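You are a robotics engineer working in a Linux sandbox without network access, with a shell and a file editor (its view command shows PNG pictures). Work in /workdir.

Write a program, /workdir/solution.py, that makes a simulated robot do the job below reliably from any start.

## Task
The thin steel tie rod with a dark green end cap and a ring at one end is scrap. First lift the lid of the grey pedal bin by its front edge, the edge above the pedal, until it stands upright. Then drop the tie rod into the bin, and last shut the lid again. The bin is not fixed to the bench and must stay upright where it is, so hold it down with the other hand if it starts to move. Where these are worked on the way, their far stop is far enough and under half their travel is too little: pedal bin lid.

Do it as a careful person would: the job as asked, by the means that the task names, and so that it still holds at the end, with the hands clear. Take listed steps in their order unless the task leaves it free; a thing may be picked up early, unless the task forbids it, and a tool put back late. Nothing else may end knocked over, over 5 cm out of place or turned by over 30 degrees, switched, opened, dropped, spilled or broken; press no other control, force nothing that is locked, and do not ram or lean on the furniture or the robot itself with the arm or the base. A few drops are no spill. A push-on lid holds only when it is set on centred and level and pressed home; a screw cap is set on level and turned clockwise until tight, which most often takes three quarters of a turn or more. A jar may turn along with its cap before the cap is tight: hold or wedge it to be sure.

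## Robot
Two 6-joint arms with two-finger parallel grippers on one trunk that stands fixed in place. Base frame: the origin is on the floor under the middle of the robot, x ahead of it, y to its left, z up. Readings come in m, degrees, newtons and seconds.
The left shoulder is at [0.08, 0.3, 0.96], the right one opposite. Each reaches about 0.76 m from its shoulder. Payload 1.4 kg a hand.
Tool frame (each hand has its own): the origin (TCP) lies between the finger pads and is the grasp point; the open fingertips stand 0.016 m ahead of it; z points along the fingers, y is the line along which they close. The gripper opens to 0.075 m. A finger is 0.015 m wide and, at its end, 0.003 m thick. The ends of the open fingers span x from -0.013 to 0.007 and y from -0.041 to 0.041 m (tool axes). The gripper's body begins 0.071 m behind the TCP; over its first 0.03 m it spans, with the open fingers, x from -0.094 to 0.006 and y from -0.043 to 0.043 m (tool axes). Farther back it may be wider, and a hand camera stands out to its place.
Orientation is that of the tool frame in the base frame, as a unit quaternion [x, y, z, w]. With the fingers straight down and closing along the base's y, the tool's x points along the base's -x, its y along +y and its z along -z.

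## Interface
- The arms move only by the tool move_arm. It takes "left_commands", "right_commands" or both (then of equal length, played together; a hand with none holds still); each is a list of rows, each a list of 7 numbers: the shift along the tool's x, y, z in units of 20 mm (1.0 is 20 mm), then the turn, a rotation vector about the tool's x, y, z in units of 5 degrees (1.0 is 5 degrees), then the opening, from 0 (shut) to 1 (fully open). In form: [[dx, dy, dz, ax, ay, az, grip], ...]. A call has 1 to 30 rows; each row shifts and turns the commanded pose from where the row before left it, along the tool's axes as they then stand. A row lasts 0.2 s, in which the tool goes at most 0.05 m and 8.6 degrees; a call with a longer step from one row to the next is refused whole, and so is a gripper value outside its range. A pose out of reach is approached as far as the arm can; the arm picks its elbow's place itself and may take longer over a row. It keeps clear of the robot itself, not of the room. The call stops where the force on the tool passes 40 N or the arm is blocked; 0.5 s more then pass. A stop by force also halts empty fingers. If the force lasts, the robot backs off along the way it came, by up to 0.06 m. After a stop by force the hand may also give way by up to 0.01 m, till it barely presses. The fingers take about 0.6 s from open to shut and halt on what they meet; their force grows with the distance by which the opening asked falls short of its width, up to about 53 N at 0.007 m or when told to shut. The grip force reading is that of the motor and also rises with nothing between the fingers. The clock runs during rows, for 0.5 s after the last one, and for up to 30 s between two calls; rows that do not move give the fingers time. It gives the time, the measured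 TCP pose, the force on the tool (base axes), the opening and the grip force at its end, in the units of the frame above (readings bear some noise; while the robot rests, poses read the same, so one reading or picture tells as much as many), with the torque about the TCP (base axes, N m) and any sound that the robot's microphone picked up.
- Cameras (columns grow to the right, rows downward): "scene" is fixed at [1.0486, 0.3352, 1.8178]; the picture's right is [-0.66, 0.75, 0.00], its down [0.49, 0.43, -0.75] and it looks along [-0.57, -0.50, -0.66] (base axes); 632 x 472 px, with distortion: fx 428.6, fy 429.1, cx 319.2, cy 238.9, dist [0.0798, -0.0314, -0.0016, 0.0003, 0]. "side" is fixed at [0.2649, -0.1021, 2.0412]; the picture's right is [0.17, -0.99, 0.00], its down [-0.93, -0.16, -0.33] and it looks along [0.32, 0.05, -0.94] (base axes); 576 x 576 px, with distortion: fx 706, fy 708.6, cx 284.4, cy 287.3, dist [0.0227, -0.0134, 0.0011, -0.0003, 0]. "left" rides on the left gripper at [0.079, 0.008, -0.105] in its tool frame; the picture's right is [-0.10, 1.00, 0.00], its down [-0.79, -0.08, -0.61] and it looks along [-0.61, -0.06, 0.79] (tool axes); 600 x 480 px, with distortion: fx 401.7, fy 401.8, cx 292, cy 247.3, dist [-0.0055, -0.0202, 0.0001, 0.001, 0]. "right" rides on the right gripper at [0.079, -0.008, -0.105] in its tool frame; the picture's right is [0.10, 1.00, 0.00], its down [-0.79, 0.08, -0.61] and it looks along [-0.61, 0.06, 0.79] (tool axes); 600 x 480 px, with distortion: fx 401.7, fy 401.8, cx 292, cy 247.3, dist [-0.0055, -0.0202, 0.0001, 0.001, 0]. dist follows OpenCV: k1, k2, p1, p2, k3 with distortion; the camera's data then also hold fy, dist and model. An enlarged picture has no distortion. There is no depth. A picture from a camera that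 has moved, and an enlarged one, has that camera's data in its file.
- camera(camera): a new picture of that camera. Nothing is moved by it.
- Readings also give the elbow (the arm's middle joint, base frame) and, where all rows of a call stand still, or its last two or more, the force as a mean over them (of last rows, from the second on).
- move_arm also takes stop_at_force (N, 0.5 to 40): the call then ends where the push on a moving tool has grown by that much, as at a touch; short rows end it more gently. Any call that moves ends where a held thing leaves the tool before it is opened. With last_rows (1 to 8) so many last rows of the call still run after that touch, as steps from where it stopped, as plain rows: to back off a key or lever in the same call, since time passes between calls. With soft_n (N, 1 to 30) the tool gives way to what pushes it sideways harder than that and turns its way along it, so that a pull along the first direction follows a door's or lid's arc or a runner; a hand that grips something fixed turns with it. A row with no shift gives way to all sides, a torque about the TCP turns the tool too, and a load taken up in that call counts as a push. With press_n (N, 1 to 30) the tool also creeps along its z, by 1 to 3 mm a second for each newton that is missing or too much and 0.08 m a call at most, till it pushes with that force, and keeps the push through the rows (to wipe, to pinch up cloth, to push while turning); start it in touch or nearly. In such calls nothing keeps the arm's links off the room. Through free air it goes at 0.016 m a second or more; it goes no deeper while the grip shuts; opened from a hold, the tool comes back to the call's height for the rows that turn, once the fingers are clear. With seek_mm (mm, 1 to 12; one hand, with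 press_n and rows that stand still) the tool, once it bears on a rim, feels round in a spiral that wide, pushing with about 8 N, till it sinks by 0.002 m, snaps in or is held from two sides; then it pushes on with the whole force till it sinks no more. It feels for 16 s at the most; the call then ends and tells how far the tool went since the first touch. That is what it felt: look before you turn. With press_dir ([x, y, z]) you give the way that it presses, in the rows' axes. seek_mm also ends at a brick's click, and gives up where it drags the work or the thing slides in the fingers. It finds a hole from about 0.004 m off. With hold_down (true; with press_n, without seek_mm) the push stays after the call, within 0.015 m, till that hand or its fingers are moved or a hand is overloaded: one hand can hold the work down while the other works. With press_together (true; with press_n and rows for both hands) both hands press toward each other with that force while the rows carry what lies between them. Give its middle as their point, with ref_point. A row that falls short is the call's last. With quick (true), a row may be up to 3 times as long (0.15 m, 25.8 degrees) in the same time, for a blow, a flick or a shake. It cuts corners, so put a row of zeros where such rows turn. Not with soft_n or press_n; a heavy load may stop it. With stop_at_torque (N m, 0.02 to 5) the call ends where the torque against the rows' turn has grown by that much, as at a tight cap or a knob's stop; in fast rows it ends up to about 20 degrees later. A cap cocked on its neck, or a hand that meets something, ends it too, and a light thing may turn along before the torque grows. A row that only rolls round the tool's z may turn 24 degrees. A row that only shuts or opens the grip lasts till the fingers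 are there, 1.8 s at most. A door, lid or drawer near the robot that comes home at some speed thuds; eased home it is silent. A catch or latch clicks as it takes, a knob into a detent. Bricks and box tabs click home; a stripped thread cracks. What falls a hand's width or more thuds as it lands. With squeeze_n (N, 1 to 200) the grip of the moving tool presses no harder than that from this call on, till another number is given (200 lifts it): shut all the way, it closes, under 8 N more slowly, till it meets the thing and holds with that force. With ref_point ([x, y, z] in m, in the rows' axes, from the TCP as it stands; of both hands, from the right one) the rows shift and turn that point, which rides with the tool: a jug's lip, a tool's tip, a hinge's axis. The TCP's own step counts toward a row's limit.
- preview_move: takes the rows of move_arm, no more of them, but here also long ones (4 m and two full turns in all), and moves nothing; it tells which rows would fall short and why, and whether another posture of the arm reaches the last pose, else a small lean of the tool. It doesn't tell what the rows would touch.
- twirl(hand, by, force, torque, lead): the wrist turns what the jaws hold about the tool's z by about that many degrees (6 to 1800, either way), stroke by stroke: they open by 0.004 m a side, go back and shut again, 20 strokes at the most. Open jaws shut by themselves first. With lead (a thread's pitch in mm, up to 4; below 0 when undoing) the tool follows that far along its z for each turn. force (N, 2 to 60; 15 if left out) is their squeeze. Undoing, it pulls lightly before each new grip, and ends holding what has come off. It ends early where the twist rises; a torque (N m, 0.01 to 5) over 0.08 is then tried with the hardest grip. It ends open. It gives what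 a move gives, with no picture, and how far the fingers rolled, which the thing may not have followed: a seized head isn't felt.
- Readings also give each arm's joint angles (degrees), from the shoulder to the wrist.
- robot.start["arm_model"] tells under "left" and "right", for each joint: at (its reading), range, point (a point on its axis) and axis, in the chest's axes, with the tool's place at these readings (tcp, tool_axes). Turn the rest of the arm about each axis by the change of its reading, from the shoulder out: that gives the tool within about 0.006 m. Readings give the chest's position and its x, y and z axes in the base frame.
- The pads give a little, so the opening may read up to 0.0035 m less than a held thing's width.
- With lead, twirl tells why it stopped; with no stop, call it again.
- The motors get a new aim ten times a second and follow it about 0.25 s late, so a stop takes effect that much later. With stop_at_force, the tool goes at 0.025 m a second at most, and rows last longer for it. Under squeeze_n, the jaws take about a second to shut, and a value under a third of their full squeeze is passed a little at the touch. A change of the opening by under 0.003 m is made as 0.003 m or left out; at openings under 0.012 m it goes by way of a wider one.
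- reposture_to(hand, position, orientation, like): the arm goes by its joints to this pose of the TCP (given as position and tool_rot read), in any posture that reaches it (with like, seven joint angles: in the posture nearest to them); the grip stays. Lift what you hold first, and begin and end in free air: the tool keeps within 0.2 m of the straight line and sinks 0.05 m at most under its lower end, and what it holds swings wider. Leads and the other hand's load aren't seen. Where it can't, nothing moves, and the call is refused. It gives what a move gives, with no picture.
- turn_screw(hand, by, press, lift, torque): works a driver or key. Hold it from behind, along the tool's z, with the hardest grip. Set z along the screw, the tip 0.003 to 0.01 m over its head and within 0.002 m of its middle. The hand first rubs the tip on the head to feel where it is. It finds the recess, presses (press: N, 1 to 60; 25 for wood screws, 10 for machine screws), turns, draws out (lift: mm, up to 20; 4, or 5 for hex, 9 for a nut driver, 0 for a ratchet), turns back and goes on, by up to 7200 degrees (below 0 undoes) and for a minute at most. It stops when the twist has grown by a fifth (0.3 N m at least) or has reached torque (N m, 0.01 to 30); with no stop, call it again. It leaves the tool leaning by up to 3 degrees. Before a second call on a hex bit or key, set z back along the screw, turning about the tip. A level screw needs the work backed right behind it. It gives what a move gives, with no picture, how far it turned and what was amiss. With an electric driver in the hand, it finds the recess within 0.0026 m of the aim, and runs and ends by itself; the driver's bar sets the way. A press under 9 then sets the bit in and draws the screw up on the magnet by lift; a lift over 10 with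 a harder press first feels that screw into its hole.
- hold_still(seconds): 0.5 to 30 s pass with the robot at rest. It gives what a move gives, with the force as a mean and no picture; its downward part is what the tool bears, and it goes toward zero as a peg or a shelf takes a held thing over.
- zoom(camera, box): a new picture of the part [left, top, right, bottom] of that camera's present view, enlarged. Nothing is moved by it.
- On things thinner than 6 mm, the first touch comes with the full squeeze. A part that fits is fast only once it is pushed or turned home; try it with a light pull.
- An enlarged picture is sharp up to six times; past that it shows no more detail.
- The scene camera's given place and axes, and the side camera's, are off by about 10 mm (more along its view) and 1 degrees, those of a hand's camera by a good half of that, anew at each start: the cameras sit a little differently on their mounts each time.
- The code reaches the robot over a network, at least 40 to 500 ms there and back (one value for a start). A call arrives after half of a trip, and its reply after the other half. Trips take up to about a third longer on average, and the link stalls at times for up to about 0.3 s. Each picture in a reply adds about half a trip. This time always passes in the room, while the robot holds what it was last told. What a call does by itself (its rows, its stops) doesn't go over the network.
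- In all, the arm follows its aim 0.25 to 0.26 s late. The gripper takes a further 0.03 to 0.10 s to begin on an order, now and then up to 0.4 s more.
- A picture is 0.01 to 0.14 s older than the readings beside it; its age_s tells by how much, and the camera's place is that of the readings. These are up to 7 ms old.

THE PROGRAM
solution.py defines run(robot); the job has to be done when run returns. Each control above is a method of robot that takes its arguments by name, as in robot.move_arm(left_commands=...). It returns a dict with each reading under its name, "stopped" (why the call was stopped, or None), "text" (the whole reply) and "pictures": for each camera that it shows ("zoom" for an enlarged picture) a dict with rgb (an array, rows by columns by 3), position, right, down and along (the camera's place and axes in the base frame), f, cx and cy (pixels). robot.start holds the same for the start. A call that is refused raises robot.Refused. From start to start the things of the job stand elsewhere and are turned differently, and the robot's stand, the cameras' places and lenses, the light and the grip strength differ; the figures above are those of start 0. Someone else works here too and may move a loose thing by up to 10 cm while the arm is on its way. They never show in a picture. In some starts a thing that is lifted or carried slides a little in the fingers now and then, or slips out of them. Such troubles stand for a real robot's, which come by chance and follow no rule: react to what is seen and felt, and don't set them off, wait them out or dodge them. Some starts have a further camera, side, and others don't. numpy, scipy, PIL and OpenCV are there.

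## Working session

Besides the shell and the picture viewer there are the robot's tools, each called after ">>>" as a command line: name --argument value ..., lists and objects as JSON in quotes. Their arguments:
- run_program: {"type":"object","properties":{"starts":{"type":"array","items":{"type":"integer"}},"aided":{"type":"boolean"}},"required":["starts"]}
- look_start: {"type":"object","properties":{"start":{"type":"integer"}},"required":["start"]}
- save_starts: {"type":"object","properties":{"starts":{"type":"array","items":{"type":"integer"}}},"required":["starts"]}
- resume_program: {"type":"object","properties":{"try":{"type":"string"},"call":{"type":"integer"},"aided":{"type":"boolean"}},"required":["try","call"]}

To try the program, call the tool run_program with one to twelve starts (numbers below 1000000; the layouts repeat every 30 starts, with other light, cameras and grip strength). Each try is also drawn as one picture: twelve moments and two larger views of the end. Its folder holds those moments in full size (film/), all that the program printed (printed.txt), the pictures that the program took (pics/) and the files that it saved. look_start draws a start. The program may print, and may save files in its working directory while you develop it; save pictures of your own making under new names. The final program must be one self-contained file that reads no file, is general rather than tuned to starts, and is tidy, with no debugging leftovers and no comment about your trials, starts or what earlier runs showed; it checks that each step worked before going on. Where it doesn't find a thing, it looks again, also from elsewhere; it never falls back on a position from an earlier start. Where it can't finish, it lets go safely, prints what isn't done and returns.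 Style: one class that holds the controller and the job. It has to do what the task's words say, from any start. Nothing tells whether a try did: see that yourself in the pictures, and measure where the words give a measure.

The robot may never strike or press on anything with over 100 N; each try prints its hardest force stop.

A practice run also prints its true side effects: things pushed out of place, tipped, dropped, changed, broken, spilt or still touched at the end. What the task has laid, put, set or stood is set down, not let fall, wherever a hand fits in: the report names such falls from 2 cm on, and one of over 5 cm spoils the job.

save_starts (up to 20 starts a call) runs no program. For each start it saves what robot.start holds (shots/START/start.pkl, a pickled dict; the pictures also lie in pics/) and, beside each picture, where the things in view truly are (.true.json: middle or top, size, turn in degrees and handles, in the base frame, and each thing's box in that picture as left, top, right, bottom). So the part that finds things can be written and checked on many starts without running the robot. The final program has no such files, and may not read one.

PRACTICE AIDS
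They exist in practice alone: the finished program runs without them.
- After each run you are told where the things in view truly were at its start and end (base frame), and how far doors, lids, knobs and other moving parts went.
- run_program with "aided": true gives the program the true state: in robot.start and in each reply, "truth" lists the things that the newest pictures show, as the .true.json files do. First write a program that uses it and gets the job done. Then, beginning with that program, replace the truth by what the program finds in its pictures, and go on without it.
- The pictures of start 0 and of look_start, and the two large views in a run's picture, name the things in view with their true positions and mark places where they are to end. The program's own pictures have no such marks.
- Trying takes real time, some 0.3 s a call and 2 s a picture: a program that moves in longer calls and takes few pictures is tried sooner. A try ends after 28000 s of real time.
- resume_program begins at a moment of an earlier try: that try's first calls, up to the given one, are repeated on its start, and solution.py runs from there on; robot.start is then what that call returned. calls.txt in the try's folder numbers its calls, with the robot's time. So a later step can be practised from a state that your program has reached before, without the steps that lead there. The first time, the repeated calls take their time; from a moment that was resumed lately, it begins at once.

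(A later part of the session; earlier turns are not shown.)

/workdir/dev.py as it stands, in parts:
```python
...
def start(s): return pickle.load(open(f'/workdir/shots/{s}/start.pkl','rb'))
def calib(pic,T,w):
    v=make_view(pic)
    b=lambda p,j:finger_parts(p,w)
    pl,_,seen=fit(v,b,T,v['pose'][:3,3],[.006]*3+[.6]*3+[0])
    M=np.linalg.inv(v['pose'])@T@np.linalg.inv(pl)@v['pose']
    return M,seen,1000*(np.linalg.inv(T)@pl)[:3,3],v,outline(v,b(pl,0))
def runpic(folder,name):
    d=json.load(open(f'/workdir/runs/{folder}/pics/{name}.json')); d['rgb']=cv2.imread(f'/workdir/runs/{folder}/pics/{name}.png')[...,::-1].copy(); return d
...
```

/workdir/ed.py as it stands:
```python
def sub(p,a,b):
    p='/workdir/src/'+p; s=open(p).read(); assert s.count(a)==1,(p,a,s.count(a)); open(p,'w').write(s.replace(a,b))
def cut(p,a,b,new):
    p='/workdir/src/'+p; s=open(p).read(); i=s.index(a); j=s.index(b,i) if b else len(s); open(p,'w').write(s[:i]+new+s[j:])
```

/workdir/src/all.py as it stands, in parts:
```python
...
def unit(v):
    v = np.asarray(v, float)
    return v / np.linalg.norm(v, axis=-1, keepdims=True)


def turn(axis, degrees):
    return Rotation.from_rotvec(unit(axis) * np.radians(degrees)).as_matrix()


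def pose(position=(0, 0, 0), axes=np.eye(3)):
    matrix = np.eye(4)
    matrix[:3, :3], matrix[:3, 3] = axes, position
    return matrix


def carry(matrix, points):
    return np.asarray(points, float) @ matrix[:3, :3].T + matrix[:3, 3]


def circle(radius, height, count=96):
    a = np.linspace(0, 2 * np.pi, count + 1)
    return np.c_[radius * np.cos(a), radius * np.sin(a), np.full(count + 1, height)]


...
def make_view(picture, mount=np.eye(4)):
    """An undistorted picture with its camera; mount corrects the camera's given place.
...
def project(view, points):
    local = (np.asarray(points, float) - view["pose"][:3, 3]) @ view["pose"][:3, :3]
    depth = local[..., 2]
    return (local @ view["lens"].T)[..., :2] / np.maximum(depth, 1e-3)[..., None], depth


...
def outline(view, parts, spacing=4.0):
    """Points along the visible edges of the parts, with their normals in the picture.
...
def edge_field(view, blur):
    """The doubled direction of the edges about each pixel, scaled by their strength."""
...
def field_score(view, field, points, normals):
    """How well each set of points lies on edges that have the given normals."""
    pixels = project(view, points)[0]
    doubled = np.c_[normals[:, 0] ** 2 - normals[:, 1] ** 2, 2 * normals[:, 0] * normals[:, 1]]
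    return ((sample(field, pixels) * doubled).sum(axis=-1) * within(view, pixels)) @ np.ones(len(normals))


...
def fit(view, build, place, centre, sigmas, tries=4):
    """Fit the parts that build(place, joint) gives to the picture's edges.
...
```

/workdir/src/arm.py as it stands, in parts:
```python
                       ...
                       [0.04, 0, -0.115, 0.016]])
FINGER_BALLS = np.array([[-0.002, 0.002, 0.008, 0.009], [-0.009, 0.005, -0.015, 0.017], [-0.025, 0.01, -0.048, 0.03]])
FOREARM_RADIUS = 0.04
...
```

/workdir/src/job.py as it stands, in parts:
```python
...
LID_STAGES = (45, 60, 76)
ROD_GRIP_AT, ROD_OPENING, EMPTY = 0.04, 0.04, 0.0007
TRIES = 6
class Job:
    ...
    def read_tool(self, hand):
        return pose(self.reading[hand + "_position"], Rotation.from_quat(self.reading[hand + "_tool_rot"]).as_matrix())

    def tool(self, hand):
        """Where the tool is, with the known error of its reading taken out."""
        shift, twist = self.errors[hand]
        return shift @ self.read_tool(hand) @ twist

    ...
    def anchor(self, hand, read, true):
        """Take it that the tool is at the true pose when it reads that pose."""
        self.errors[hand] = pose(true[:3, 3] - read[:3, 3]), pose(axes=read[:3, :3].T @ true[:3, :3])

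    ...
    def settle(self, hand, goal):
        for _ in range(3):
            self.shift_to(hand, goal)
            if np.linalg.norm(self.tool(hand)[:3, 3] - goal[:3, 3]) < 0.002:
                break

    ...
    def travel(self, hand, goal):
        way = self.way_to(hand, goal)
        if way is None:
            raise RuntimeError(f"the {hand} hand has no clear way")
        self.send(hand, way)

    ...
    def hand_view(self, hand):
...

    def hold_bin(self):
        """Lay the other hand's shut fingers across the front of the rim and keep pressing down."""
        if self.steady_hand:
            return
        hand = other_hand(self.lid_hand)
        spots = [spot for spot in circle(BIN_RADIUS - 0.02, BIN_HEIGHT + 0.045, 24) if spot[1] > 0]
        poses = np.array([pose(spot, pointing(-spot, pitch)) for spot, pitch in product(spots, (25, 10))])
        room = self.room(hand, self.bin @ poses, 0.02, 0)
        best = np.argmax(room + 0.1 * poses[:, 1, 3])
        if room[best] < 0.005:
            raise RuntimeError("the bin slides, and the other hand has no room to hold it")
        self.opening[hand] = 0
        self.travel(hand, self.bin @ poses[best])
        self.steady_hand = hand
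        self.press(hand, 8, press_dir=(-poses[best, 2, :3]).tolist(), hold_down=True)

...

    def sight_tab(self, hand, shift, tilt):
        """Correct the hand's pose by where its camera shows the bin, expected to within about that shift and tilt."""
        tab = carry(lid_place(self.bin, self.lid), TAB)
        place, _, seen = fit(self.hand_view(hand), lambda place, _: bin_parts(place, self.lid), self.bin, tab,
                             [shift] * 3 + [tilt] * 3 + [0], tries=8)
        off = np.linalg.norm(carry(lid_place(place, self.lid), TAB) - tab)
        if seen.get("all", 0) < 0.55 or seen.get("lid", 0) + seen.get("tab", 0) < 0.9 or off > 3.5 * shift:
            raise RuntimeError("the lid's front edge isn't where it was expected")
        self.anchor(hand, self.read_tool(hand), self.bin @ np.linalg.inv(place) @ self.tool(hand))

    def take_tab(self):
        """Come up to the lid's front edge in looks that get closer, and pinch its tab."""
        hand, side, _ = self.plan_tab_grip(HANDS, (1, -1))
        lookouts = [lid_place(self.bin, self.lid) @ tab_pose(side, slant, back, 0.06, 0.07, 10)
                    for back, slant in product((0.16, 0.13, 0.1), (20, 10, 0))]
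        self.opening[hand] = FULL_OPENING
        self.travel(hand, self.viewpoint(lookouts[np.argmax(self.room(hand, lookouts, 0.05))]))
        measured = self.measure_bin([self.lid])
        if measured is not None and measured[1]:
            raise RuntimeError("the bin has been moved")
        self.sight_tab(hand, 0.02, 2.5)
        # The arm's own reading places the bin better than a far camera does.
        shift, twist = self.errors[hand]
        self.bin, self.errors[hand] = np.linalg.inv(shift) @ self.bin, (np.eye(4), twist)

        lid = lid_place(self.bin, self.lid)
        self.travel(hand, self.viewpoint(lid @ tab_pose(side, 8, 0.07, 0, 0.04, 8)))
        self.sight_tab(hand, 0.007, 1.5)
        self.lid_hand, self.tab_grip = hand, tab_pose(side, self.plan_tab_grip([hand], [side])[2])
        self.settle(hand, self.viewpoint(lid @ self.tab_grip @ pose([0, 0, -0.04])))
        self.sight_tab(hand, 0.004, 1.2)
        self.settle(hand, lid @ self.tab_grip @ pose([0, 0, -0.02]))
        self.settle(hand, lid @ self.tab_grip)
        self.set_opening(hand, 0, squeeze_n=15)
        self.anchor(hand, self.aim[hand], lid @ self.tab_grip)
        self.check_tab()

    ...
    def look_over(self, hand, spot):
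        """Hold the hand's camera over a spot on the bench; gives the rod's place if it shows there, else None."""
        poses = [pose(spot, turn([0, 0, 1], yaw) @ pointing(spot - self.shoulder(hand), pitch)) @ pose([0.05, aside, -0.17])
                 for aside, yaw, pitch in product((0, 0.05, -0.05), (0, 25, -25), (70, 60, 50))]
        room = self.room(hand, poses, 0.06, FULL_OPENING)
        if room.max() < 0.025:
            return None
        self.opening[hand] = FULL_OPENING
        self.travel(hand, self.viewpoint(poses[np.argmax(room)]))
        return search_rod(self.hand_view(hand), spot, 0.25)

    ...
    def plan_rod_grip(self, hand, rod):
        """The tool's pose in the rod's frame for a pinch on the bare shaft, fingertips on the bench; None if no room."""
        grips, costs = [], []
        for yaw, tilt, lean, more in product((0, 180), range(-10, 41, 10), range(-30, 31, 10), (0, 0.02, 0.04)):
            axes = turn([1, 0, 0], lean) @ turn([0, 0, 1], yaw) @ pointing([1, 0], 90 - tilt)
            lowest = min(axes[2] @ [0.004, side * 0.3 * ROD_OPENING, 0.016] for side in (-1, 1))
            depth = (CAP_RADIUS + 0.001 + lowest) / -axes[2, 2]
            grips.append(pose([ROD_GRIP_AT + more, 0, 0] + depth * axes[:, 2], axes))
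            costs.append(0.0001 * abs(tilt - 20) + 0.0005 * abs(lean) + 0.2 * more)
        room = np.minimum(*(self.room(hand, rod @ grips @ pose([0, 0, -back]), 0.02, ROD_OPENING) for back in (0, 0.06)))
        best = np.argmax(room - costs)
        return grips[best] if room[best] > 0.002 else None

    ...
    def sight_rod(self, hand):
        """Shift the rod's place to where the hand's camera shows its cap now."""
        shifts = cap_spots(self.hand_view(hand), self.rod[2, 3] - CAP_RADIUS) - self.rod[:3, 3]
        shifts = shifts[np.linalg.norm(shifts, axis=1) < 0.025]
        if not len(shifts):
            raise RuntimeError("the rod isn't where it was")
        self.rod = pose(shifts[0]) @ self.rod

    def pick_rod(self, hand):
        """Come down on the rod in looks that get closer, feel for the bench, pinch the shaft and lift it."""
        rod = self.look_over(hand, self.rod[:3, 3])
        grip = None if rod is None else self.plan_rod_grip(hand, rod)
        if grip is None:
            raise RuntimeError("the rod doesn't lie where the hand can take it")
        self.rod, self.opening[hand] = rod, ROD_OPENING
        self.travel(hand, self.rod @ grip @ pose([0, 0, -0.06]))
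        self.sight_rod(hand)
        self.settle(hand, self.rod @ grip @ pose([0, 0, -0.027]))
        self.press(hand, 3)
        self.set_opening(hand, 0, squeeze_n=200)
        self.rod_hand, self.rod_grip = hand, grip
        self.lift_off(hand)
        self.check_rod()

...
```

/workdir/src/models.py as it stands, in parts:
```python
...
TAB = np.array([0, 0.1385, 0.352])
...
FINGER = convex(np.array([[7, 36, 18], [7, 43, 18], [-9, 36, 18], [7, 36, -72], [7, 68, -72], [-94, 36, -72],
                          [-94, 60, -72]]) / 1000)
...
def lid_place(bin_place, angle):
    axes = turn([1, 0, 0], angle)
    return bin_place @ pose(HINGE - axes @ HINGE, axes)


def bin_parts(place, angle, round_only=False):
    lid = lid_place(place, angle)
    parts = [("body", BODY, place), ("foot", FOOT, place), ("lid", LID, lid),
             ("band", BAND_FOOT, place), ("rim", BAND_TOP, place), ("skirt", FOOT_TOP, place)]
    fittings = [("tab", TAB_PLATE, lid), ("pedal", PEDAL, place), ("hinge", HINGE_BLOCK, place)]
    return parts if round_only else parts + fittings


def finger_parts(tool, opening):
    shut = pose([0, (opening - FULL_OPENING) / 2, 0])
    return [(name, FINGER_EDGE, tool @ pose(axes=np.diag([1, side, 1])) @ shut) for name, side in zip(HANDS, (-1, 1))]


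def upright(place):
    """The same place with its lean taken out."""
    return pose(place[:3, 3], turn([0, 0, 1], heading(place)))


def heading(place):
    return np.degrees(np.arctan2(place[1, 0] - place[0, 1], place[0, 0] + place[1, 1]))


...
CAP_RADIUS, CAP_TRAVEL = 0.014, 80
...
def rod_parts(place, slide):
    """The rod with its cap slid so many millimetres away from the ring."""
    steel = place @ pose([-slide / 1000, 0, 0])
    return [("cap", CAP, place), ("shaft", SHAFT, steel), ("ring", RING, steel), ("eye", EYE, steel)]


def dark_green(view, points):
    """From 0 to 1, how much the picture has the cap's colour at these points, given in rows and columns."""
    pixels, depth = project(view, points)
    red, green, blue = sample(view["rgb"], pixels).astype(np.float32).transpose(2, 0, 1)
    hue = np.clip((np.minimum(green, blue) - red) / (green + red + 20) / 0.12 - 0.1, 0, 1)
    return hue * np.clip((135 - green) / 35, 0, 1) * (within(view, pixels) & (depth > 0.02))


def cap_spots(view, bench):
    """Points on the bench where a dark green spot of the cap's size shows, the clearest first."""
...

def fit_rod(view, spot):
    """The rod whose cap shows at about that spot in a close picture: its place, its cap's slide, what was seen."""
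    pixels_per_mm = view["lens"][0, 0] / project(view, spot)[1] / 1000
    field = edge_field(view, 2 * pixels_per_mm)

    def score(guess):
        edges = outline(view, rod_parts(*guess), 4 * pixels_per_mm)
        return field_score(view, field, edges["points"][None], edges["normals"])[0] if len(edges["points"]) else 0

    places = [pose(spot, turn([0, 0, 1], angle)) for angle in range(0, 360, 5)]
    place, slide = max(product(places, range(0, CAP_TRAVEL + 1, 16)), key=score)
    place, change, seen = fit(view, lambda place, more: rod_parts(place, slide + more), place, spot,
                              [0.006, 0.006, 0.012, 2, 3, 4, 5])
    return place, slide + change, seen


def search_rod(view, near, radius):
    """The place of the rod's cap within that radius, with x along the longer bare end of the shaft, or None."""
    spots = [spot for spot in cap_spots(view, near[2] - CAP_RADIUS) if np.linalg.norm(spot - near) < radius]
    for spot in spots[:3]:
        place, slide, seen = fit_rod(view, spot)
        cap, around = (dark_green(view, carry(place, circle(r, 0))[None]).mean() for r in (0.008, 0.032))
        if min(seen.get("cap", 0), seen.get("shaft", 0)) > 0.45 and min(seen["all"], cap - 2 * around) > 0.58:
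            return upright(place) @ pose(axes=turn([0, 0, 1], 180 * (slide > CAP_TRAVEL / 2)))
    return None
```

View /tmp/a.png

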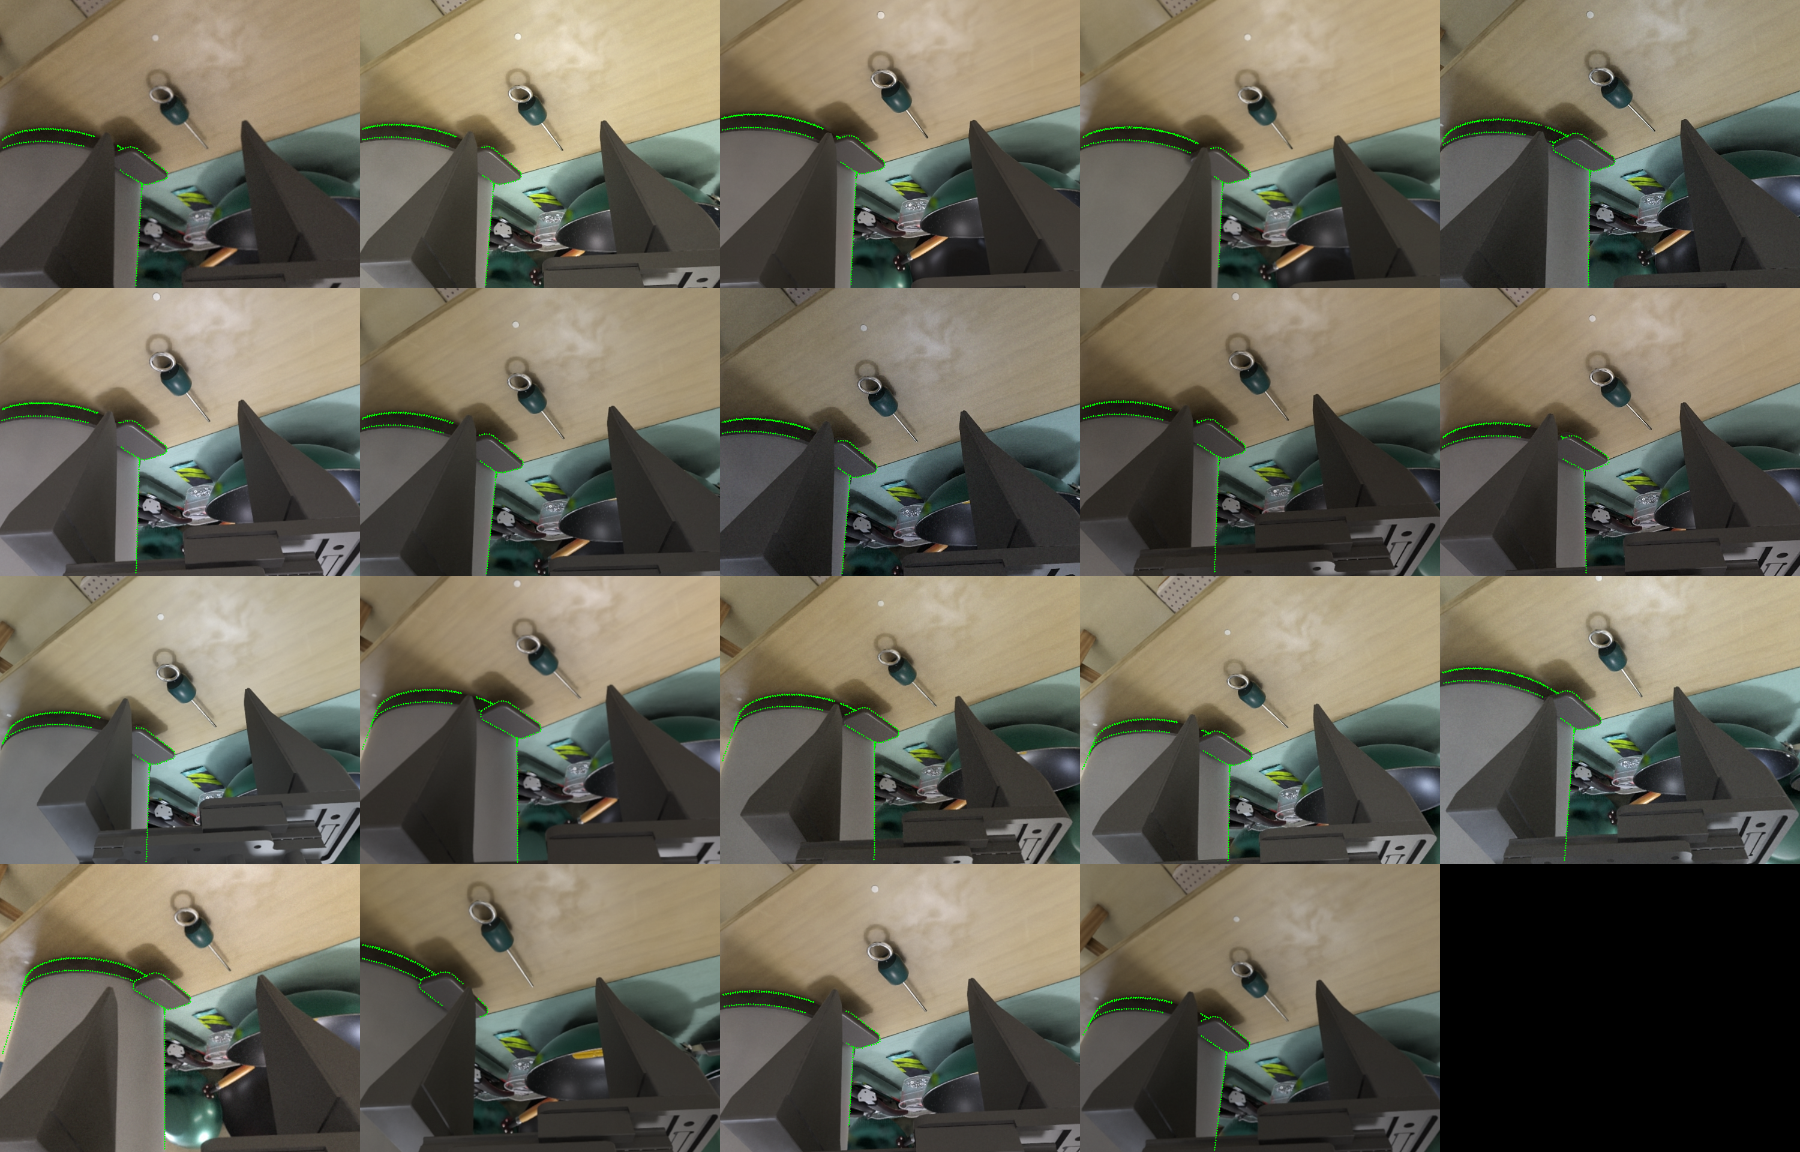

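```bash
cd /workdir && for s in 41 42; do echo == $s; grep -E "look_over|sight_rod|settle\(left|press|set_opening\(left|pick_rod|plan_rod_grip" runs/011_start$s/log.txt | sed -e 's/err \[.*\] q/q/' -e 's/cpu [0-9.]* //' | cut -c1-230 | head -19; done
```

```text
== 41
  53.8     plan_rod_grip(left,P[0.5619, 0.0886, 0.7528]h0.8) -> P[0.0384, 0.0005, 0.0027]h-36.2 | tool [0.399 0.297 0.886] F [ 0.   0.1 -0.2] w 0.0750 q [ 0 27 93 60 90  0]
  60.0     look_over(left,[0.5619,0.08855,0.7528]) -> P[0.5706, 0.0711, 0.7548]h-1.3 | tool [0.462 0.133 0.896] F [-7.6  3.2 -0.4] w 0.0750 q [22 30 86 44 90 -1] seen all:0.68 cap:0.68 eye:0.60 ring:0.73 shaft:0.70
  60.0     plan_rod_grip(left,P[0.5706, 0.0711, 0.7548]h-1.3) -> P[0.0378, 0.003, 0.0052]h-113.3 | tool [0.462 0.133 0.896] F [-7.6  3.2 -0.4] w 0.0750 q [22 30 86 44 90 -1]
  63.5     sight_rod(left) -> None | tool [0.587 0.102 0.812] F [-11.8   1.7   1. ] w 0.0400 q [12 60 60 33 67 22] rod P[0.568, 0.08, 0.7548]h-1.3
  67.3     settle(left,P[0.5969, 0.0951, 0.7819]h-114.6) -> None | tool [0.601 0.095 0.784] F [12.3 -1.9  2.1] w 0.0398 q [13 65 57 29 67 22]
  70.9     press(left,3) -> None | tool [0.601 0.094 0.782] F [-9.   3.5  6. ] w 0.0400 q [13 66 55 30 67 23]
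  72.0     set_opening(left,0) -> !! RuntimeError the left hand was stopped: stopped in row 1 (left hand): the force on the tool passed its limit at 40 N (the readings are from after the stop); the commanded pose is now the measur
  72.0   pick_rod(left) -> !! RuntimeError the left hand was stopped: stopped in row 1 (left hand): the force on the tool passed its limit at 40 N (the readings are from after the stop); the commanded pose is now the measured one 
  77.3     plan_rod_grip(left,P[0.5416, 0.1144, 0.7537]h-1.4) -> P[0.0395, 0.0, 0.0014]h0.0 | tool [0.398 0.296 0.882] F [ 1.4 -1.  -0.6] w 0.0750 q [ 1 27 94 59 90  0]
  82.1     look_over(left,[0.5416,0.1144,0.7537]) -> P[0.5514, 0.0971, 0.7541]h-4.3 | tool [0.449 0.162 0.899] F [ 4.4 -0.4 -1.3] w 0.0750 q [20 25 92 45 90 -2] seen all:0.62 cap:0.63 eye:0.53 ring:0.52 shaft:0.77
  82.1     plan_rod_grip(left,P[0.5514, 0.0971, 0.7541]h-4.3) -> P[0.0388, 0.0006, 0.0032]h-52.8 | tool [0.449 0.162 0.899] F [ 4.4 -0.4 -1.3] w 0.0750 q [20 25 92 45 90 -2]
  86.0     sight_rod(left) -> None | tool [0.57  0.106 0.817] F [-11.2   4.4   0.6] w 0.0400 q [18 58 56 44 86 16] rod P[0.546, 0.112, 0.7541]h-4.3
  89.9     settle(left,P[0.5759, 0.1148, 0.7823]h-57.1) -> None | tool [0.575 0.115 0.779] F [-3.7  1.7  0.2] w 0.0400 q [17 62 57 39 86 16]
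  93.4     press(left,3) -> None | tool [0.579 0.113 0.774] F [-13.2   4.7   5.9] w 0.0400 q [17 65 52 41 86 16]
  94.8     set_opening(left,0) -> None | tool [0.586 0.112 0.774] F [-6.3  3.2  4.7] w 0.0026 q [17 65 52 40 86 16]
  96.9   pick_rod(left) -> None | tool [0.579 0.113 0.824] F [-0.3  1.1 -2.5] w 0.0026 q [17 63 44 52 86 16]
 108.8     set_opening(left,0.075) -> None | tool [ 0.605 -0.14   1.256] F [-6.3  4.7 -3.5] w 0.0747 q [ 39  49  36 -17  89   0]
 111.6     set_opening(left,0) -> None | tool [ 0.604 -0.14   1.257] F [-2.7  2.3  0. ] w 0.0000 q [ 39  49  36 -17  89   0]
== 42
  45.7     plan_rod_grip(left,P[0.5383, 0.0495, 0.7658]h-0.6) -> P[0.0388, 0.0006, 0.0032]h-52.8 | tool [0.4   0.302 0.885] F [-0.6 -0.3  0.4] w 0.0750 q [ 0 27 93 60 90  0]
  51.0     look_over(left,[0.5383,0.04952,0.7658]) -> P[0.575, 0.0207, 0.7654]h-4.1 | tool [0.444 0.102 0.909] F [-5.5  3.9 -1.6] w 0.0750 q [27 28 86 47 90 -1] seen all:0.75 cap:0.83 eye:0.56 ring:0.72 shaft:0.85
  51.0     plan_rod_grip(left,P[0.575, 0.0207, 0.7654]h-4.1) -> P[0.0368, 0.0027, 0.0047]h-90.0 | tool [0.444 0.102 0.909] F [-5.5  3.9 -1.6] w 0.0750 q [27 28 86 47 90 -1]
  54.2     sight_rod(left) -> None | tool [0.584 0.048 0.819] F [-8.7  2.1  0.4] w 0.0400 q [19 53 73 15 74 28] rod P[0.566, 0.028, 0.7654]h-4.1
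  57.3     settle(left,P[0.5903, 0.0407, 0.7904]h-94.1) -> None | tool [0.592 0.04  0.791] F [ 1.5 -0.2  0.8] w 0.0400 q [19 59 69 13 74 29]
  60.7     press(left,3) -> None | tool [0.599 0.033 0.784] F [-11.6   6.1   6.7] w 0.0400 q [20 62 65 14 74 30]
  61.9     set_opening(left,0) -> None | tool [0.604 0.031 0.786] F [-1.8  1.   3.2] w 0.0000 q [20 62 65 13 74 30]
  63.8   pick_rod(left) -> !! RuntimeError the rod isn't between the fingers | tool [0.594 0.032 0.837] F [-0.1  0.5 -1.7] w 0.0000 q [20 57 61 24 74 30]
  68.1     plan_rod_grip(left,P[0.5376, 0.049, 0.7638]h-10.6) -> P[0.0382, 0.0016, 0.0045]h-90.0 | tool [0.403 0.297 0.889] F [ 5.3 -0.7  0.2] w 0.0746 q [ 0 26 92 60 89  0]
  72.8     look_over(left,[0.5376,0.04901,0.7638]) -> P[0.5762, 0.0223, 0.7643]h-13.3 | tool [0.453 0.102 0.929] F [-6.4  3.9 -1.1] w 0.0746 q [27 28 81 50 90 -1] seen all:0.75 cap:0.84 eye:0.51 ring:0.70 shaft:0.87
  72.8     plan_rod_grip(left,P[0.5762, 0.0223, 0.7643]h-13.3) -> P[0.0368, 0.0027, 0.0047]h-90.0 | tool [0.453 0.102 0.929] F [-6.4  3.9 -1.1] w 0.0746 q [27 28 81 50 90 -1]
  75.8     sight_rod(left) -> None | tool [0.592 0.045 0.83 ] F [-1.8  0.1  1.3] w 0.0396 q [18 57 62 23 68 20] rod P[0.57, 0.026, 0.7643]h-13.3
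  79.1     settle(left,P[0.596, 0.0347, 0.7893]h-103.3) -> None | tool [0.597 0.033 0.79 ] F [-7.   3.7  1.9] w 0.0396 q [19 63 60 19 68 21]
  82.5     press(left,3) -> None | tool [0.609 0.026 0.783] F [-8.   4.7  4.2] w 0.0396 q [19 68 54 21 68 22]
  83.5     set_opening(left,0) -> None | tool [0.608 0.024 0.779] F [-6.6  3.3  2.2] w 0.0025 q [19 68 53 21 68 22]
  85.5   pick_rod(left) -> None | tool [0.601 0.025 0.835] F [-2.2  2.2 -2.4] w 0.0025 q [20 63 50 31 68 22]
  96.4     set_opening(left,0.075) -> None | tool [ 0.567 -0.169  1.262] F [-4.5  4.2 -1.8] w 0.0750 q [ 42  46  42 -18  88   0]
  98.8     set_opening(left,0) -> None | tool [ 0.567 -0.169  1.262] F [-2.5  1.8  0.8] w 0.0000 q [ 42  46  42 -19  88   0]
```

```bash
cd /workdir && cat > e1.py <<'E'
from ed import *
cut('models.py','def fit_rod(view, spot):',None,'''def fit_rod(view, spot):
    """The rod whose cap shows at about that spot in a close picture: its place, its cap's slide, what was seen."""
    eye = view["pose"][:3, 3]
    pixels_per_mm = view["lens"][0, 0] / project(view, spot)[1] / 1000
    field = edge_field(view, 2 * pixels_per_mm)

    def score(guess):
        edges = outline(view, rod_parts(*guess), 4 * pixels_per_mm)
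        return field_score(view, field, edges["points"][None], edges["normals"])[0] if len(edges["points"]) else 0

    places = [pose(spot, turn([0, 0, 1], angle)) for angle in range(0, 360, 5)]
    place, slide = max(product(places, range(0, CAP_TRAVEL + 1, 16)), key=score)
    places = [pose(farther * unit(spot - eye)) @ place for farther in (0, 0.04, -0.04)]
    fits = [fit(view, lambda place, more: rod_parts(place, slide + more), place, place[:3, 3],
                [0.006, 0.006, 0.012, 2, 3, 4, 5]) for place in places]
    place, change, seen = max(fits, key=lambda result: result[2].get("all", 0))
    ray = place[:3, 3] - eye
    return pose(eye + ray * (spot - eye)[2] / ray[2], upright(place)[:3, :3]), slide + change, seen


def cap_likeness(view, spot):
    """How much greener the picture is at the spot than round it."""
    inside, around = (dark_green(view, spot + circle(radius, 0)[None]).mean() for radius in (0.008, 0.032))
    return inside - 2 * around


def search_rod(view, near, radius):
    """The place of the rod's cap within that radius, with x along the longer bare end of the shaft, or None."""
    spots = sorted(cap_spots(view, near[2] - CAP_RADIUS), key=lambda spot: np.linalg.norm(spot - near))
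    for spot in [spot for spot in spots if np.linalg.norm(spot - near) < radius and cap_likeness(view, spot) > 0.45][:3]:
        place, slide, seen = fit_rod(view, spot)
        has_shape = min(seen.get("cap", 0), seen.get("shaft", 0)) > 0.45 and seen["all"] > 0.58
        if has_shape and cap_likeness(view, place[:3, 3]) > 0.58:
            return place @ pose(axes=turn([0, 0, 1], 180 * (slide > CAP_TRAVEL / 2)))
    return None
''')
sub('arm.py','''FINGER_BALLS = np.array([[-0.002, 0.002, 0.008, 0.009], [-0.009, 0.005, -0.015, 0.017], [-0.025, 0.01, -0.048, 0.03]])''',
'''FINGER_BALLS = np.array([[-2, -3, 8, 9], [-9, -5, -15, 17], [-25, -2, -48, 30]]) / 1000''')
cut('job.py','    def sight_tab(self, hand, shift, tilt):','    def take_tab','''    def sight_tab(self, hand, shift, tilt):
        if not self.sight_bin(hand, carry(lid_place(self.bin, self.lid), TAB), shift, tilt, ("lid", "tab")):
            raise RuntimeError("the lid's front edge isn't where it was expected")

''')
sub('job.py','''    def hold_bin(self):''','''    def sight_bin(self, hand, centre, shift, tilt, parts):
        """Correct the hand's pose by where its camera shows the bin, and tell whether those parts of it showed.

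        The hand's error is expected to be about that shift, and that tilt round the centre."""
        place, _, seen = fit(self.hand_view(hand), lambda place, _: bin_parts(place, self.lid), self.bin, centre,
                             [shift] * 3 + [tilt] * 3 + [0], tries=8)
        correction = self.bin @ np.linalg.inv(place)
        is_clear = seen.get("all", 0) > 0.55 and np.mean([seen.get(part, 0) for part in parts]) > 0.45
        if not is_clear or np.linalg.norm(carry(correction, centre) - centre) > 3.5 * shift:
            return False
        self.anchor(hand, self.read_tool(hand), correction @ self.tool(hand))
        return True

    def hold_bin(self):''')
sub('job.py','''        return search_rod(self.hand_view(hand), spot, 0.25)''','''        self.sight_bin(hand, self.tool(hand)[:3, 3], 0.012, 3, ("body", "foot", "pedal"))
        return search_rod(self.hand_view(hand), spot, 0.25)''')
E
python3 e1.py && cat > t32.py <<'E'
from dev import *
import os,re,sys
for d in sorted(glob.glob('runs/009*')+glob.glob('runs/01[01]*')):
    f=d.split('/')[-1]; s=int(f.split('start')[1])
    L=open(d+'/log.txt').read().splitlines()
    names=sorted(x[:-4] for x in os.listdir(d+'/pics') if x.endswith('left.png'))
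    if len(names)<2: continue
    st=start(s)
    T=pose(st['left_position'],Rotation.from_quat(st['left_tool_rot']).as_matrix())
    M=calib(st['pictures']['left'],T,st['left_grip_width'])[0]
    cam=np.linalg.inv(T)@make_view(st['pictures']['left'])['pose']
    l=[x for x in L if 'sight_tab(' in x][-1]; m=re.search(r'bin P\[([^\]]*)\]h(\S+)',l)
    B=pose([float(x) for x in m.group(1).split(',')],turn([0,0,1],float(m.group(2))))
    pic=runpic(f,names[1]); Tl=make_view(pic)['pose']@np.linalg.inv(cam)
    v=make_view(pic,M); v['masks']=[(FINGER,p) for _,_,p in finger_parts(Tl,.075)]
    near=carry(B,[-0.055,0.243,CAP_RADIUS])
    out=[]
    for k in (0,1):
        if k:
            pl,_,seen=fit(v,lambda p,_:bin_parts(p,93),B,Tl[:3,3],[0.012]*3+[3]*3+[0],tries=8)
            C=B@np.linalg.inv(pl); v['pose']=C@v['pose']; v['masks']=[(a,C@b) for a,b in v['masks']]
        t0=time.time(); r=search_rod(v,near,0.25)
        sp=cap_spots(v,B[2,3]); sp=sp[np.argmin(np.linalg.norm(sp-near,axis=1))]
        seen=fit_rod(v,sp)[2]
        out.append(None if r is None else f"{np.round(1000*(r[:3,3]-near)[:2])} h{heading(r):.0f} all {seen['all']:.2f} cap {seen['cap']:.2f} sh {seen['shaft']:.2f} col {cap_likeness(v,sp):.2f}/{cap_likeness(v,r[:3,3]):.2f}")
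    print(f[9:],*out,sep=' | ')
E
python3 t32.py
```

```text
1 | [ 10. -12.] h-2 all 0.75 cap 0.81 sh 0.75 col 0.90/0.78 | [ 4. -1.] h-1 all 0.73 cap 0.75 sh 0.79 col 0.88/0.72
20 | [ 10. -15.] h-3 all 0.78 cap 0.83 sh 0.76 col 0.85/0.75 | [-0. -0.] h0 all 0.77 cap 0.84 sh 0.75 col 0.84/0.69
23 | [-10.   0.] h-1 all 0.78 cap 0.82 sh 0.78 col 0.84/0.79 | [0. 1.] h0 all 0.77 cap 0.81 sh 0.79 col 0.89/0.79
25 | [ 1. -3.] h-0 all 0.75 cap 0.83 sh 0.76 col 0.88/0.75 | [1. 2.] h0 all 0.74 cap 0.82 sh 0.74 col 0.86/0.74
3 | [-7.  3.] h1 all 0.75 cap 0.85 sh 0.71 col 0.91/0.89 | [ 3. -2.] h-0 all 0.78 cap 0.85 sh 0.75 col 0.89/0.90
4 | [-9.  1.] h-2 all 0.76 cap 0.84 sh 0.75 col 0.84/0.85 | [2. 2.] h-0 all 0.74 cap 0.81 sh 0.71 col 0.85/0.85
31 | [ 14. -18.] h-4 all 0.77 cap 0.83 sh 0.74 col 0.87/0.88 | [ 3. -1.] h-0 all 0.77 cap 0.81 sh 0.79 col 0.92/0.85
32 | [  9. -28.] h-1 all 0.79 cap 0.82 sh 0.73 col 0.90/0.92 | [-7. -2.] h0 all 0.77 cap 0.81 sh 0.77 col 0.92/0.94
34 | [-9. -0.] h-2 all 0.79 cap 0.85 sh 0.80 col 0.92/0.80 | [2. 3.] h-0 all 0.78 cap 0.84 sh 0.80 col 0.95/0.79
35 | [  9. -10.] h4 all 0.80 cap 0.85 sh 0.77 col 0.87/0.83 | [-1.  7.] h1 all 0.77 cap 0.85 sh 0.70 col 0.89/0.84
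37 | [ 21. -16.] h-1 all 0.70 cap 0.69 sh 0.67 col 0.82/0.79 | [0. 2.] h0 all 0.73 cap 0.82 sh 0.67 col 0.88/0.88
30 | [-7.  7.] h3 all 0.70 cap 0.72 sh 0.74 col 0.94/0.88 | [5. 0.] h0 all 0.73 cap 0.79 sh 0.73 col 0.89/0.85
33 | [-10.   4.] h0 all 0.72 cap 0.80 sh 0.71 col 0.92/0.72 | [ 4. -2.] h-0 all 0.73 cap 0.79 sh 0.73 col 0.92/0.72
36 | [ 25. -26.] h-1 all 0.80 cap 0.86 sh 0.78 col 0.88/0.90 | [ 4. -2.] h-0 all 0.76 cap 0.74 sh 0.83 col 0.88/0.88
38 | [-20.   6.] h-1 all 0.74 cap 0.74 sh 0.79 col 0.90/0.90 | [ 3. -1.] h0 all 0.74 cap 0.81 sh 0.73 col 0.90/0.91
39 | [-23.  27.] h1 all 0.60 cap 0.58 sh 0.59 col 0.95/0.73 | [ 2. -0.] h-1 all 0.68 cap 0.72 sh 0.71 col 0.86/0.69
40 | [-6.  6.] h-4 all 0.76 cap 0.80 sh 0.81 col 0.91/0.89 | [ 4. -0.] h-2 all 0.78 cap 0.82 sh 0.79 col 0.90/0.88
41 | [  6. -17.] h-1 all 0.72 cap 0.73 sh 0.75 col 0.87/0.87 | [-1.  8.] h0 all 0.76 cap 0.84 sh 0.72 col 0.88/0.85
42 | [ 32. -24.] h-4 all 0.77 cap 0.80 sh 0.80 col 0.89/0.92 | [ 4. -2.] h0 all 0.75 cap 0.78 sh 0.77 col 0.89/0.86
```

```bash
cd /workdir && cat > e2.py <<'E'
from ed import *
sub('job.py','ROD_GRIP_AT, ROD_OPENING, EMPTY = 0.04, 0.04, 0.0007','ROD_GRIP_AT, ROD_OPENING, EMPTY = 0.05, 0.034, 0.0007')
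sub('job.py','''        room = np.minimum(*(self.room(hand, rod @ grips @ pose([0, 0, -back]), 0.02, ROD_OPENING) for back in (0, 0.06)))
''','''        lookouts = [cap_lookout(grip) for grip in grips]
        room = np.minimum(*(self.room(hand, rod @ poses, 0.02, ROD_OPENING) for poses in (grips, lookouts)))
''')
sub('job.py','''        self.travel(hand, self.rod @ grip @ pose([0, 0, -0.06]))
        self.sight_rod(hand)
        self.settle(hand, self.rod @ grip @ pose([0, 0, -0.027]))''','''        self.travel(hand, self.rod @ cap_lookout(grip))
        self.sight_rod(hand)
        self.settle(hand, self.rod @ grip @ pose([0, 0, -0.028]))''')
sub('job.py','axis=1) < 0.025]\n        if not len(shifts)','axis=1) < 0.03]\n        if not len(shifts)')
sub('models.py','''def dark_green(view, points):''','''def cap_lookout(grip):
    """The tool's pose in the rod's frame, turned as for that grip, from which its camera has the cap well in view."""
    return pose(axes=grip[:3, :3]) @ pose([-0.02, 0, -0.07])


def dark_green(view, points):''')
E
python3 e2.py && cat t29.py && python3 t29.py 2>&1 | tail -40
```

```text
from dev import *
# rod grip and drop plans for moved rods
for s,b in ((0,(.61,-.205)),(2,(.605,-.1475)),(1,(.55,-.15))):
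    j=fakejob(s,b,lid=93); 
    j.lid_hand='right'; j.robot.T['right']=lid_place(j.bin,93)@tab_pose(1,0); j.robot.move_arm(right_commands=[[0]*7]); j.reading=j.robot.r
    for d,hd in (((0,0),0),((.09,0),0),((-.09,0),0),((0,.1),0),((-.04,-.06),0),((-.07,-.07),0),((0,-.05),0),((.07,.07),40),((0,0),90),((0,.03),180),((0,.05),-90),((0.02,.03),135)):
        rod=pose([b[0]-.055+d[0],b[1]+.243+d[1],.764],turn([0,0,1],hd))
        g=j.plan_rod_grip('left',rod)
        if g is None: print(b,d,hd,'no grip'); continue
        q=solve(j.arms['left'],(rod@g)[None])[0]; room=j.clearance('left',j.balls('left',q,ROD_OPENING))
        p=j.plan_drop('left',g)
        if p is None: print(b,d,hd,'no drop'); continue
        q2=solve(j.arms['left'],p[None])[0]; rods=carry(p@np.linalg.inv(g),ROD_BALLS[:,:3])
        print(b,d,hd,'grip',g[:3,3].round(3),'z',g[:3,2].round(2),'el',q[0,2].round(),room.round(3),'| drop z',p[2,3].round(3),p[2,:3].round(2),'el',q2[0,2].round(),'in',(BIN_RADIUS-np.linalg.norm(rods[:,:2]-b,axis=1).max()).round(3),j.clearance('left',j.balls('left',q2,.075)).round(3))
(0.61, -0.205) (0, 0) 0 grip [ 0.05  0.   -0.  ] z [ 0.64  0.   -0.77] el 59.0 [0.023] | drop z 1.255 [-0.94  0.    0.34] el 38.0 in 0.047 [0.035]
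(0.61, -0.205) (0.09, 0) 0 grip [0.047 0.002 0.003] z [ 0.64 -0.38 -0.66] el 28.0 [0.054] | drop z 1.255 [-0.94  0.    0.34] el 38.0 in 0.051 [0.035]
(0.61, -0.205) (-0.09, 0) 0 grip [0.049 0.    0.001] z [ 0.34  0.   -0.94] el 62.0 [0.042] | drop z 1.255 [-0.94  0.    0.34] el 38.0 in 0.077 [0.035]
(0.61, -0.205) (0, 0.1) 0 grip [0.05  0.    0.001] z [ 0.5   0.   -0.87] el 62.0 [0.093] | drop z 1.255 [-0.94  0.    0.34] el 38.0 in 0.062 [0.035]
(0.61, -0.205) (-0.04, -0.06) 0 no grip
(0.61, -0.205) (-0.07, -0.07) 0 grip [ 0.05  0.   -0.  ] z [ 0.64  0.   -0.77] el 67.0 [0.009] | drop z 1.255 [-0.94  0.    0.34] el 38.0 in 0.047 [0.035]
(0.61, -0.205) (0, -0.05) 0 no grip
(0.61, -0.205) (0.07, 0.07) 40 grip [0.049 0.    0.001] z [ 0.64 -0.13 -0.75] el 39.0 [0.076] | drop z 1.255 [-0.94  0.    0.34] el 38.0 in 0.049 [0.035]
(0.61, -0.205) (0, 0) 90 grip [ 0.05  0.   -0.  ] z [-0.64  0.   -0.77] el 58.0 [0.092] | drop z 1.255 [-0.94  0.    0.34] el 38.0 in 0.06 [0.035]
(0.61, -0.205) (0, 0.03) 180 grip [ 0.051 -0.     0.001] z [-0.34  0.   -0.94] el 74.0 [0.046] | drop z 1.255 [-0.94  0.    0.34] el 38.0 in 0.077 [0.035]
(0.61, -0.205) (0, 0.05) -90 grip [ 0.05  0.   -0.  ] z [ 0.64  0.   -0.77] el 51.0 [0.049] | drop z 1.255 [-0.94  0.    0.34] el 38.0 in 0.047 [0.035]
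(0.61, -0.205) (0.02, 0.03) 135 grip [ 0.05  -0.     0.001] z [-0.5   0.   -0.87] el 83.0 [0.094] | drop z 1.255 [-0.94  0.    0.34] el 38.0 in 0.069 [0.035]
(0.605, -0.1475) (0, 0) 0 grip [0.05  0.    0.001] z [ 0.5   0.   -0.87] el 56.0 [0.023] | drop z 1.255 [-0.94  0.    0.34] el 39.0 in 0.102 [0.035]
(0.605, -0.1475) (0.09, 0) 0 grip [0.048 0.001 0.002] z [ 0.64 -0.26 -0.72] el 39.0 [0.049] | drop z 1.255 [-0.94  0.    0.34] el 39.0 in 0.09 [0.035]
(0.605, -0.1475) (-0.09, 0) 0 grip [0.049 0.    0.001] z [ 0.34  0.   -0.94] el 77.0 [0.042] | drop z 1.255 [-0.94  0.    0.34] el 39.0 in 0.117 [0.035]
(0.605, -0.1475) (0, 0.1) 0 grip [0.049 0.    0.001] z [ 0.34  0.   -0.94] el 49.0 [0.093] | drop z 1.255 [-0.94  0.    0.34] el 39.0 in 0.117 [0.035]
(0.605, -0.1475) (-0.04, -0.06) 0 no grip
(0.605, -0.1475) (-0.07, -0.07) 0 grip [ 0.05  0.   -0.  ] z [ 0.64  0.   -0.77] el 85.0 [0.009] | drop z 1.255 [-0.94  0.    0.34] el 39.0 in 0.087 [0.035]
(0.605, -0.1475) (0, -0.05) 0 no grip
(0.605, -0.1475) (0.07, 0.07) 40 grip [0.049 0.    0.002] z [ 0.5  -0.15 -0.85] el 40.0 [0.083] | drop z 1.255 [-0.94  0.    0.34] el 39.0 in 0.104 [0.035]
(0.605, -0.1475) (0, 0) 90 grip [ 0.05  -0.     0.001] z [-0.5   0.   -0.87] el 60.0 [0.074] | drop z 1.255 [-0.94  0.    0.34] el 39.0 in 0.109 [0.035]
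(0.605, -0.1475) (0, 0.03) 180 grip [ 0.051 -0.     0.001] z [-0.34  0.   -0.94] el 86.0 [0.046] | drop z 1.255 [-0.94  0.    0.34] el 39.0 in 0.117 [0.035]
(0.605, -0.1475) (0, 0.05) -90 grip [0.049 0.    0.001] z [ 0.34  0.   -0.94] el 45.0 [0.031] | drop z 1.255 [-0.94  0.    0.34] el 39.0 in 0.117 [0.035]
(0.605, -0.1475) (0.02, 0.03) 135 grip [ 0.051 -0.     0.001] z [-0.34  0.   -0.94] el 77.0 [0.078] | drop z 1.255 [-0.94  0.    0.34] el 39.0 in 0.117 [0.035]
(0.55, -0.15) (0, 0) 0 grip [0.049 0.    0.001] z [ 0.34  0.   -0.94] el 62.0 [0.023] | drop z 1.255 [-0.94  0.    0.34] el 58.0 in 0.125 [0.035]
(0.55, -0.15) (0.09, 0) 0 grip [ 0.05  0.   -0.  ] z [ 0.64  0.   -0.77] el 58.0 [0.034] | drop z 1.255 [-0.94  0.    0.34] el 53.0 in 0.101 [0.035]
(0.55, -0.15) (-0.09, 0) 0 grip [0.049 0.    0.001] z [ 0.34  0.   -0.94] el 95.0 [0.042] | drop z 1.255 [-0.94  0.    0.34] el 58.0 in 0.125 [0.035]
(0.55, -0.15) (0, 0.1) 0 grip [0.049 0.    0.001] z [ 0.34  0.   -0.94] el 77.0 [0.093] | drop z 1.255 [-0.94  0.    0.34] el 58.0 in 0.125 [0.035]
(0.55, -0.15) (-0.04, -0.06) 0 no grip
(0.55, -0.15) (-0.07, -0.07) 0 grip [ 0.05  0.   -0.  ] z [ 0.64  0.   -0.77] el 99.0 [0.009] | drop z 1.255 [-0.94  0.    0.34] el 53.0 in 0.101 [0.035]
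(0.55, -0.15) (0, -0.05) 0 no grip
(0.55, -0.15) (0.07, 0.07) 40 grip [0.05  0.    0.001] z [ 0.5   0.   -0.87] el 54.0 [0.076] | drop z 1.255 [-0.94  0.    0.34] el 58.0 in 0.112 [0.035]
(0.55, -0.15) (0, 0) 90 grip [ 0.051 -0.     0.001] z [-0.34  0.   -0.94] el 80.0 [0.055] | drop z 1.255 [-0.94  0.    0.34] el 58.0 in 0.125 [0.035]
(0.55, -0.15) (0, 0.03) 180 grip [ 0.051 -0.     0.001] z [-0.34  0.   -0.94] el 103.0 [0.046] | drop z 1.255 [-0.94  0.    0.34] el 58.0 in 0.125 [0.035]
(0.55, -0.15) (0, 0.05) -90 grip [0.049 0.    0.001] z [ 0.34  0.   -0.94] el 74.0 [0.031] | drop z 1.255 [-0.94  0.    0.34] el 58.0 in 0.125 [0.035]
(0.55, -0.15) (0.02, 0.03) 135 grip [ 0.051 -0.     0.001] z [-0.34  0.   -0.94] el 96.0 [0.078] | drop z 1.255 [-0.94  0.    0.34] el 58.0 in 0.125 [0.035]
```

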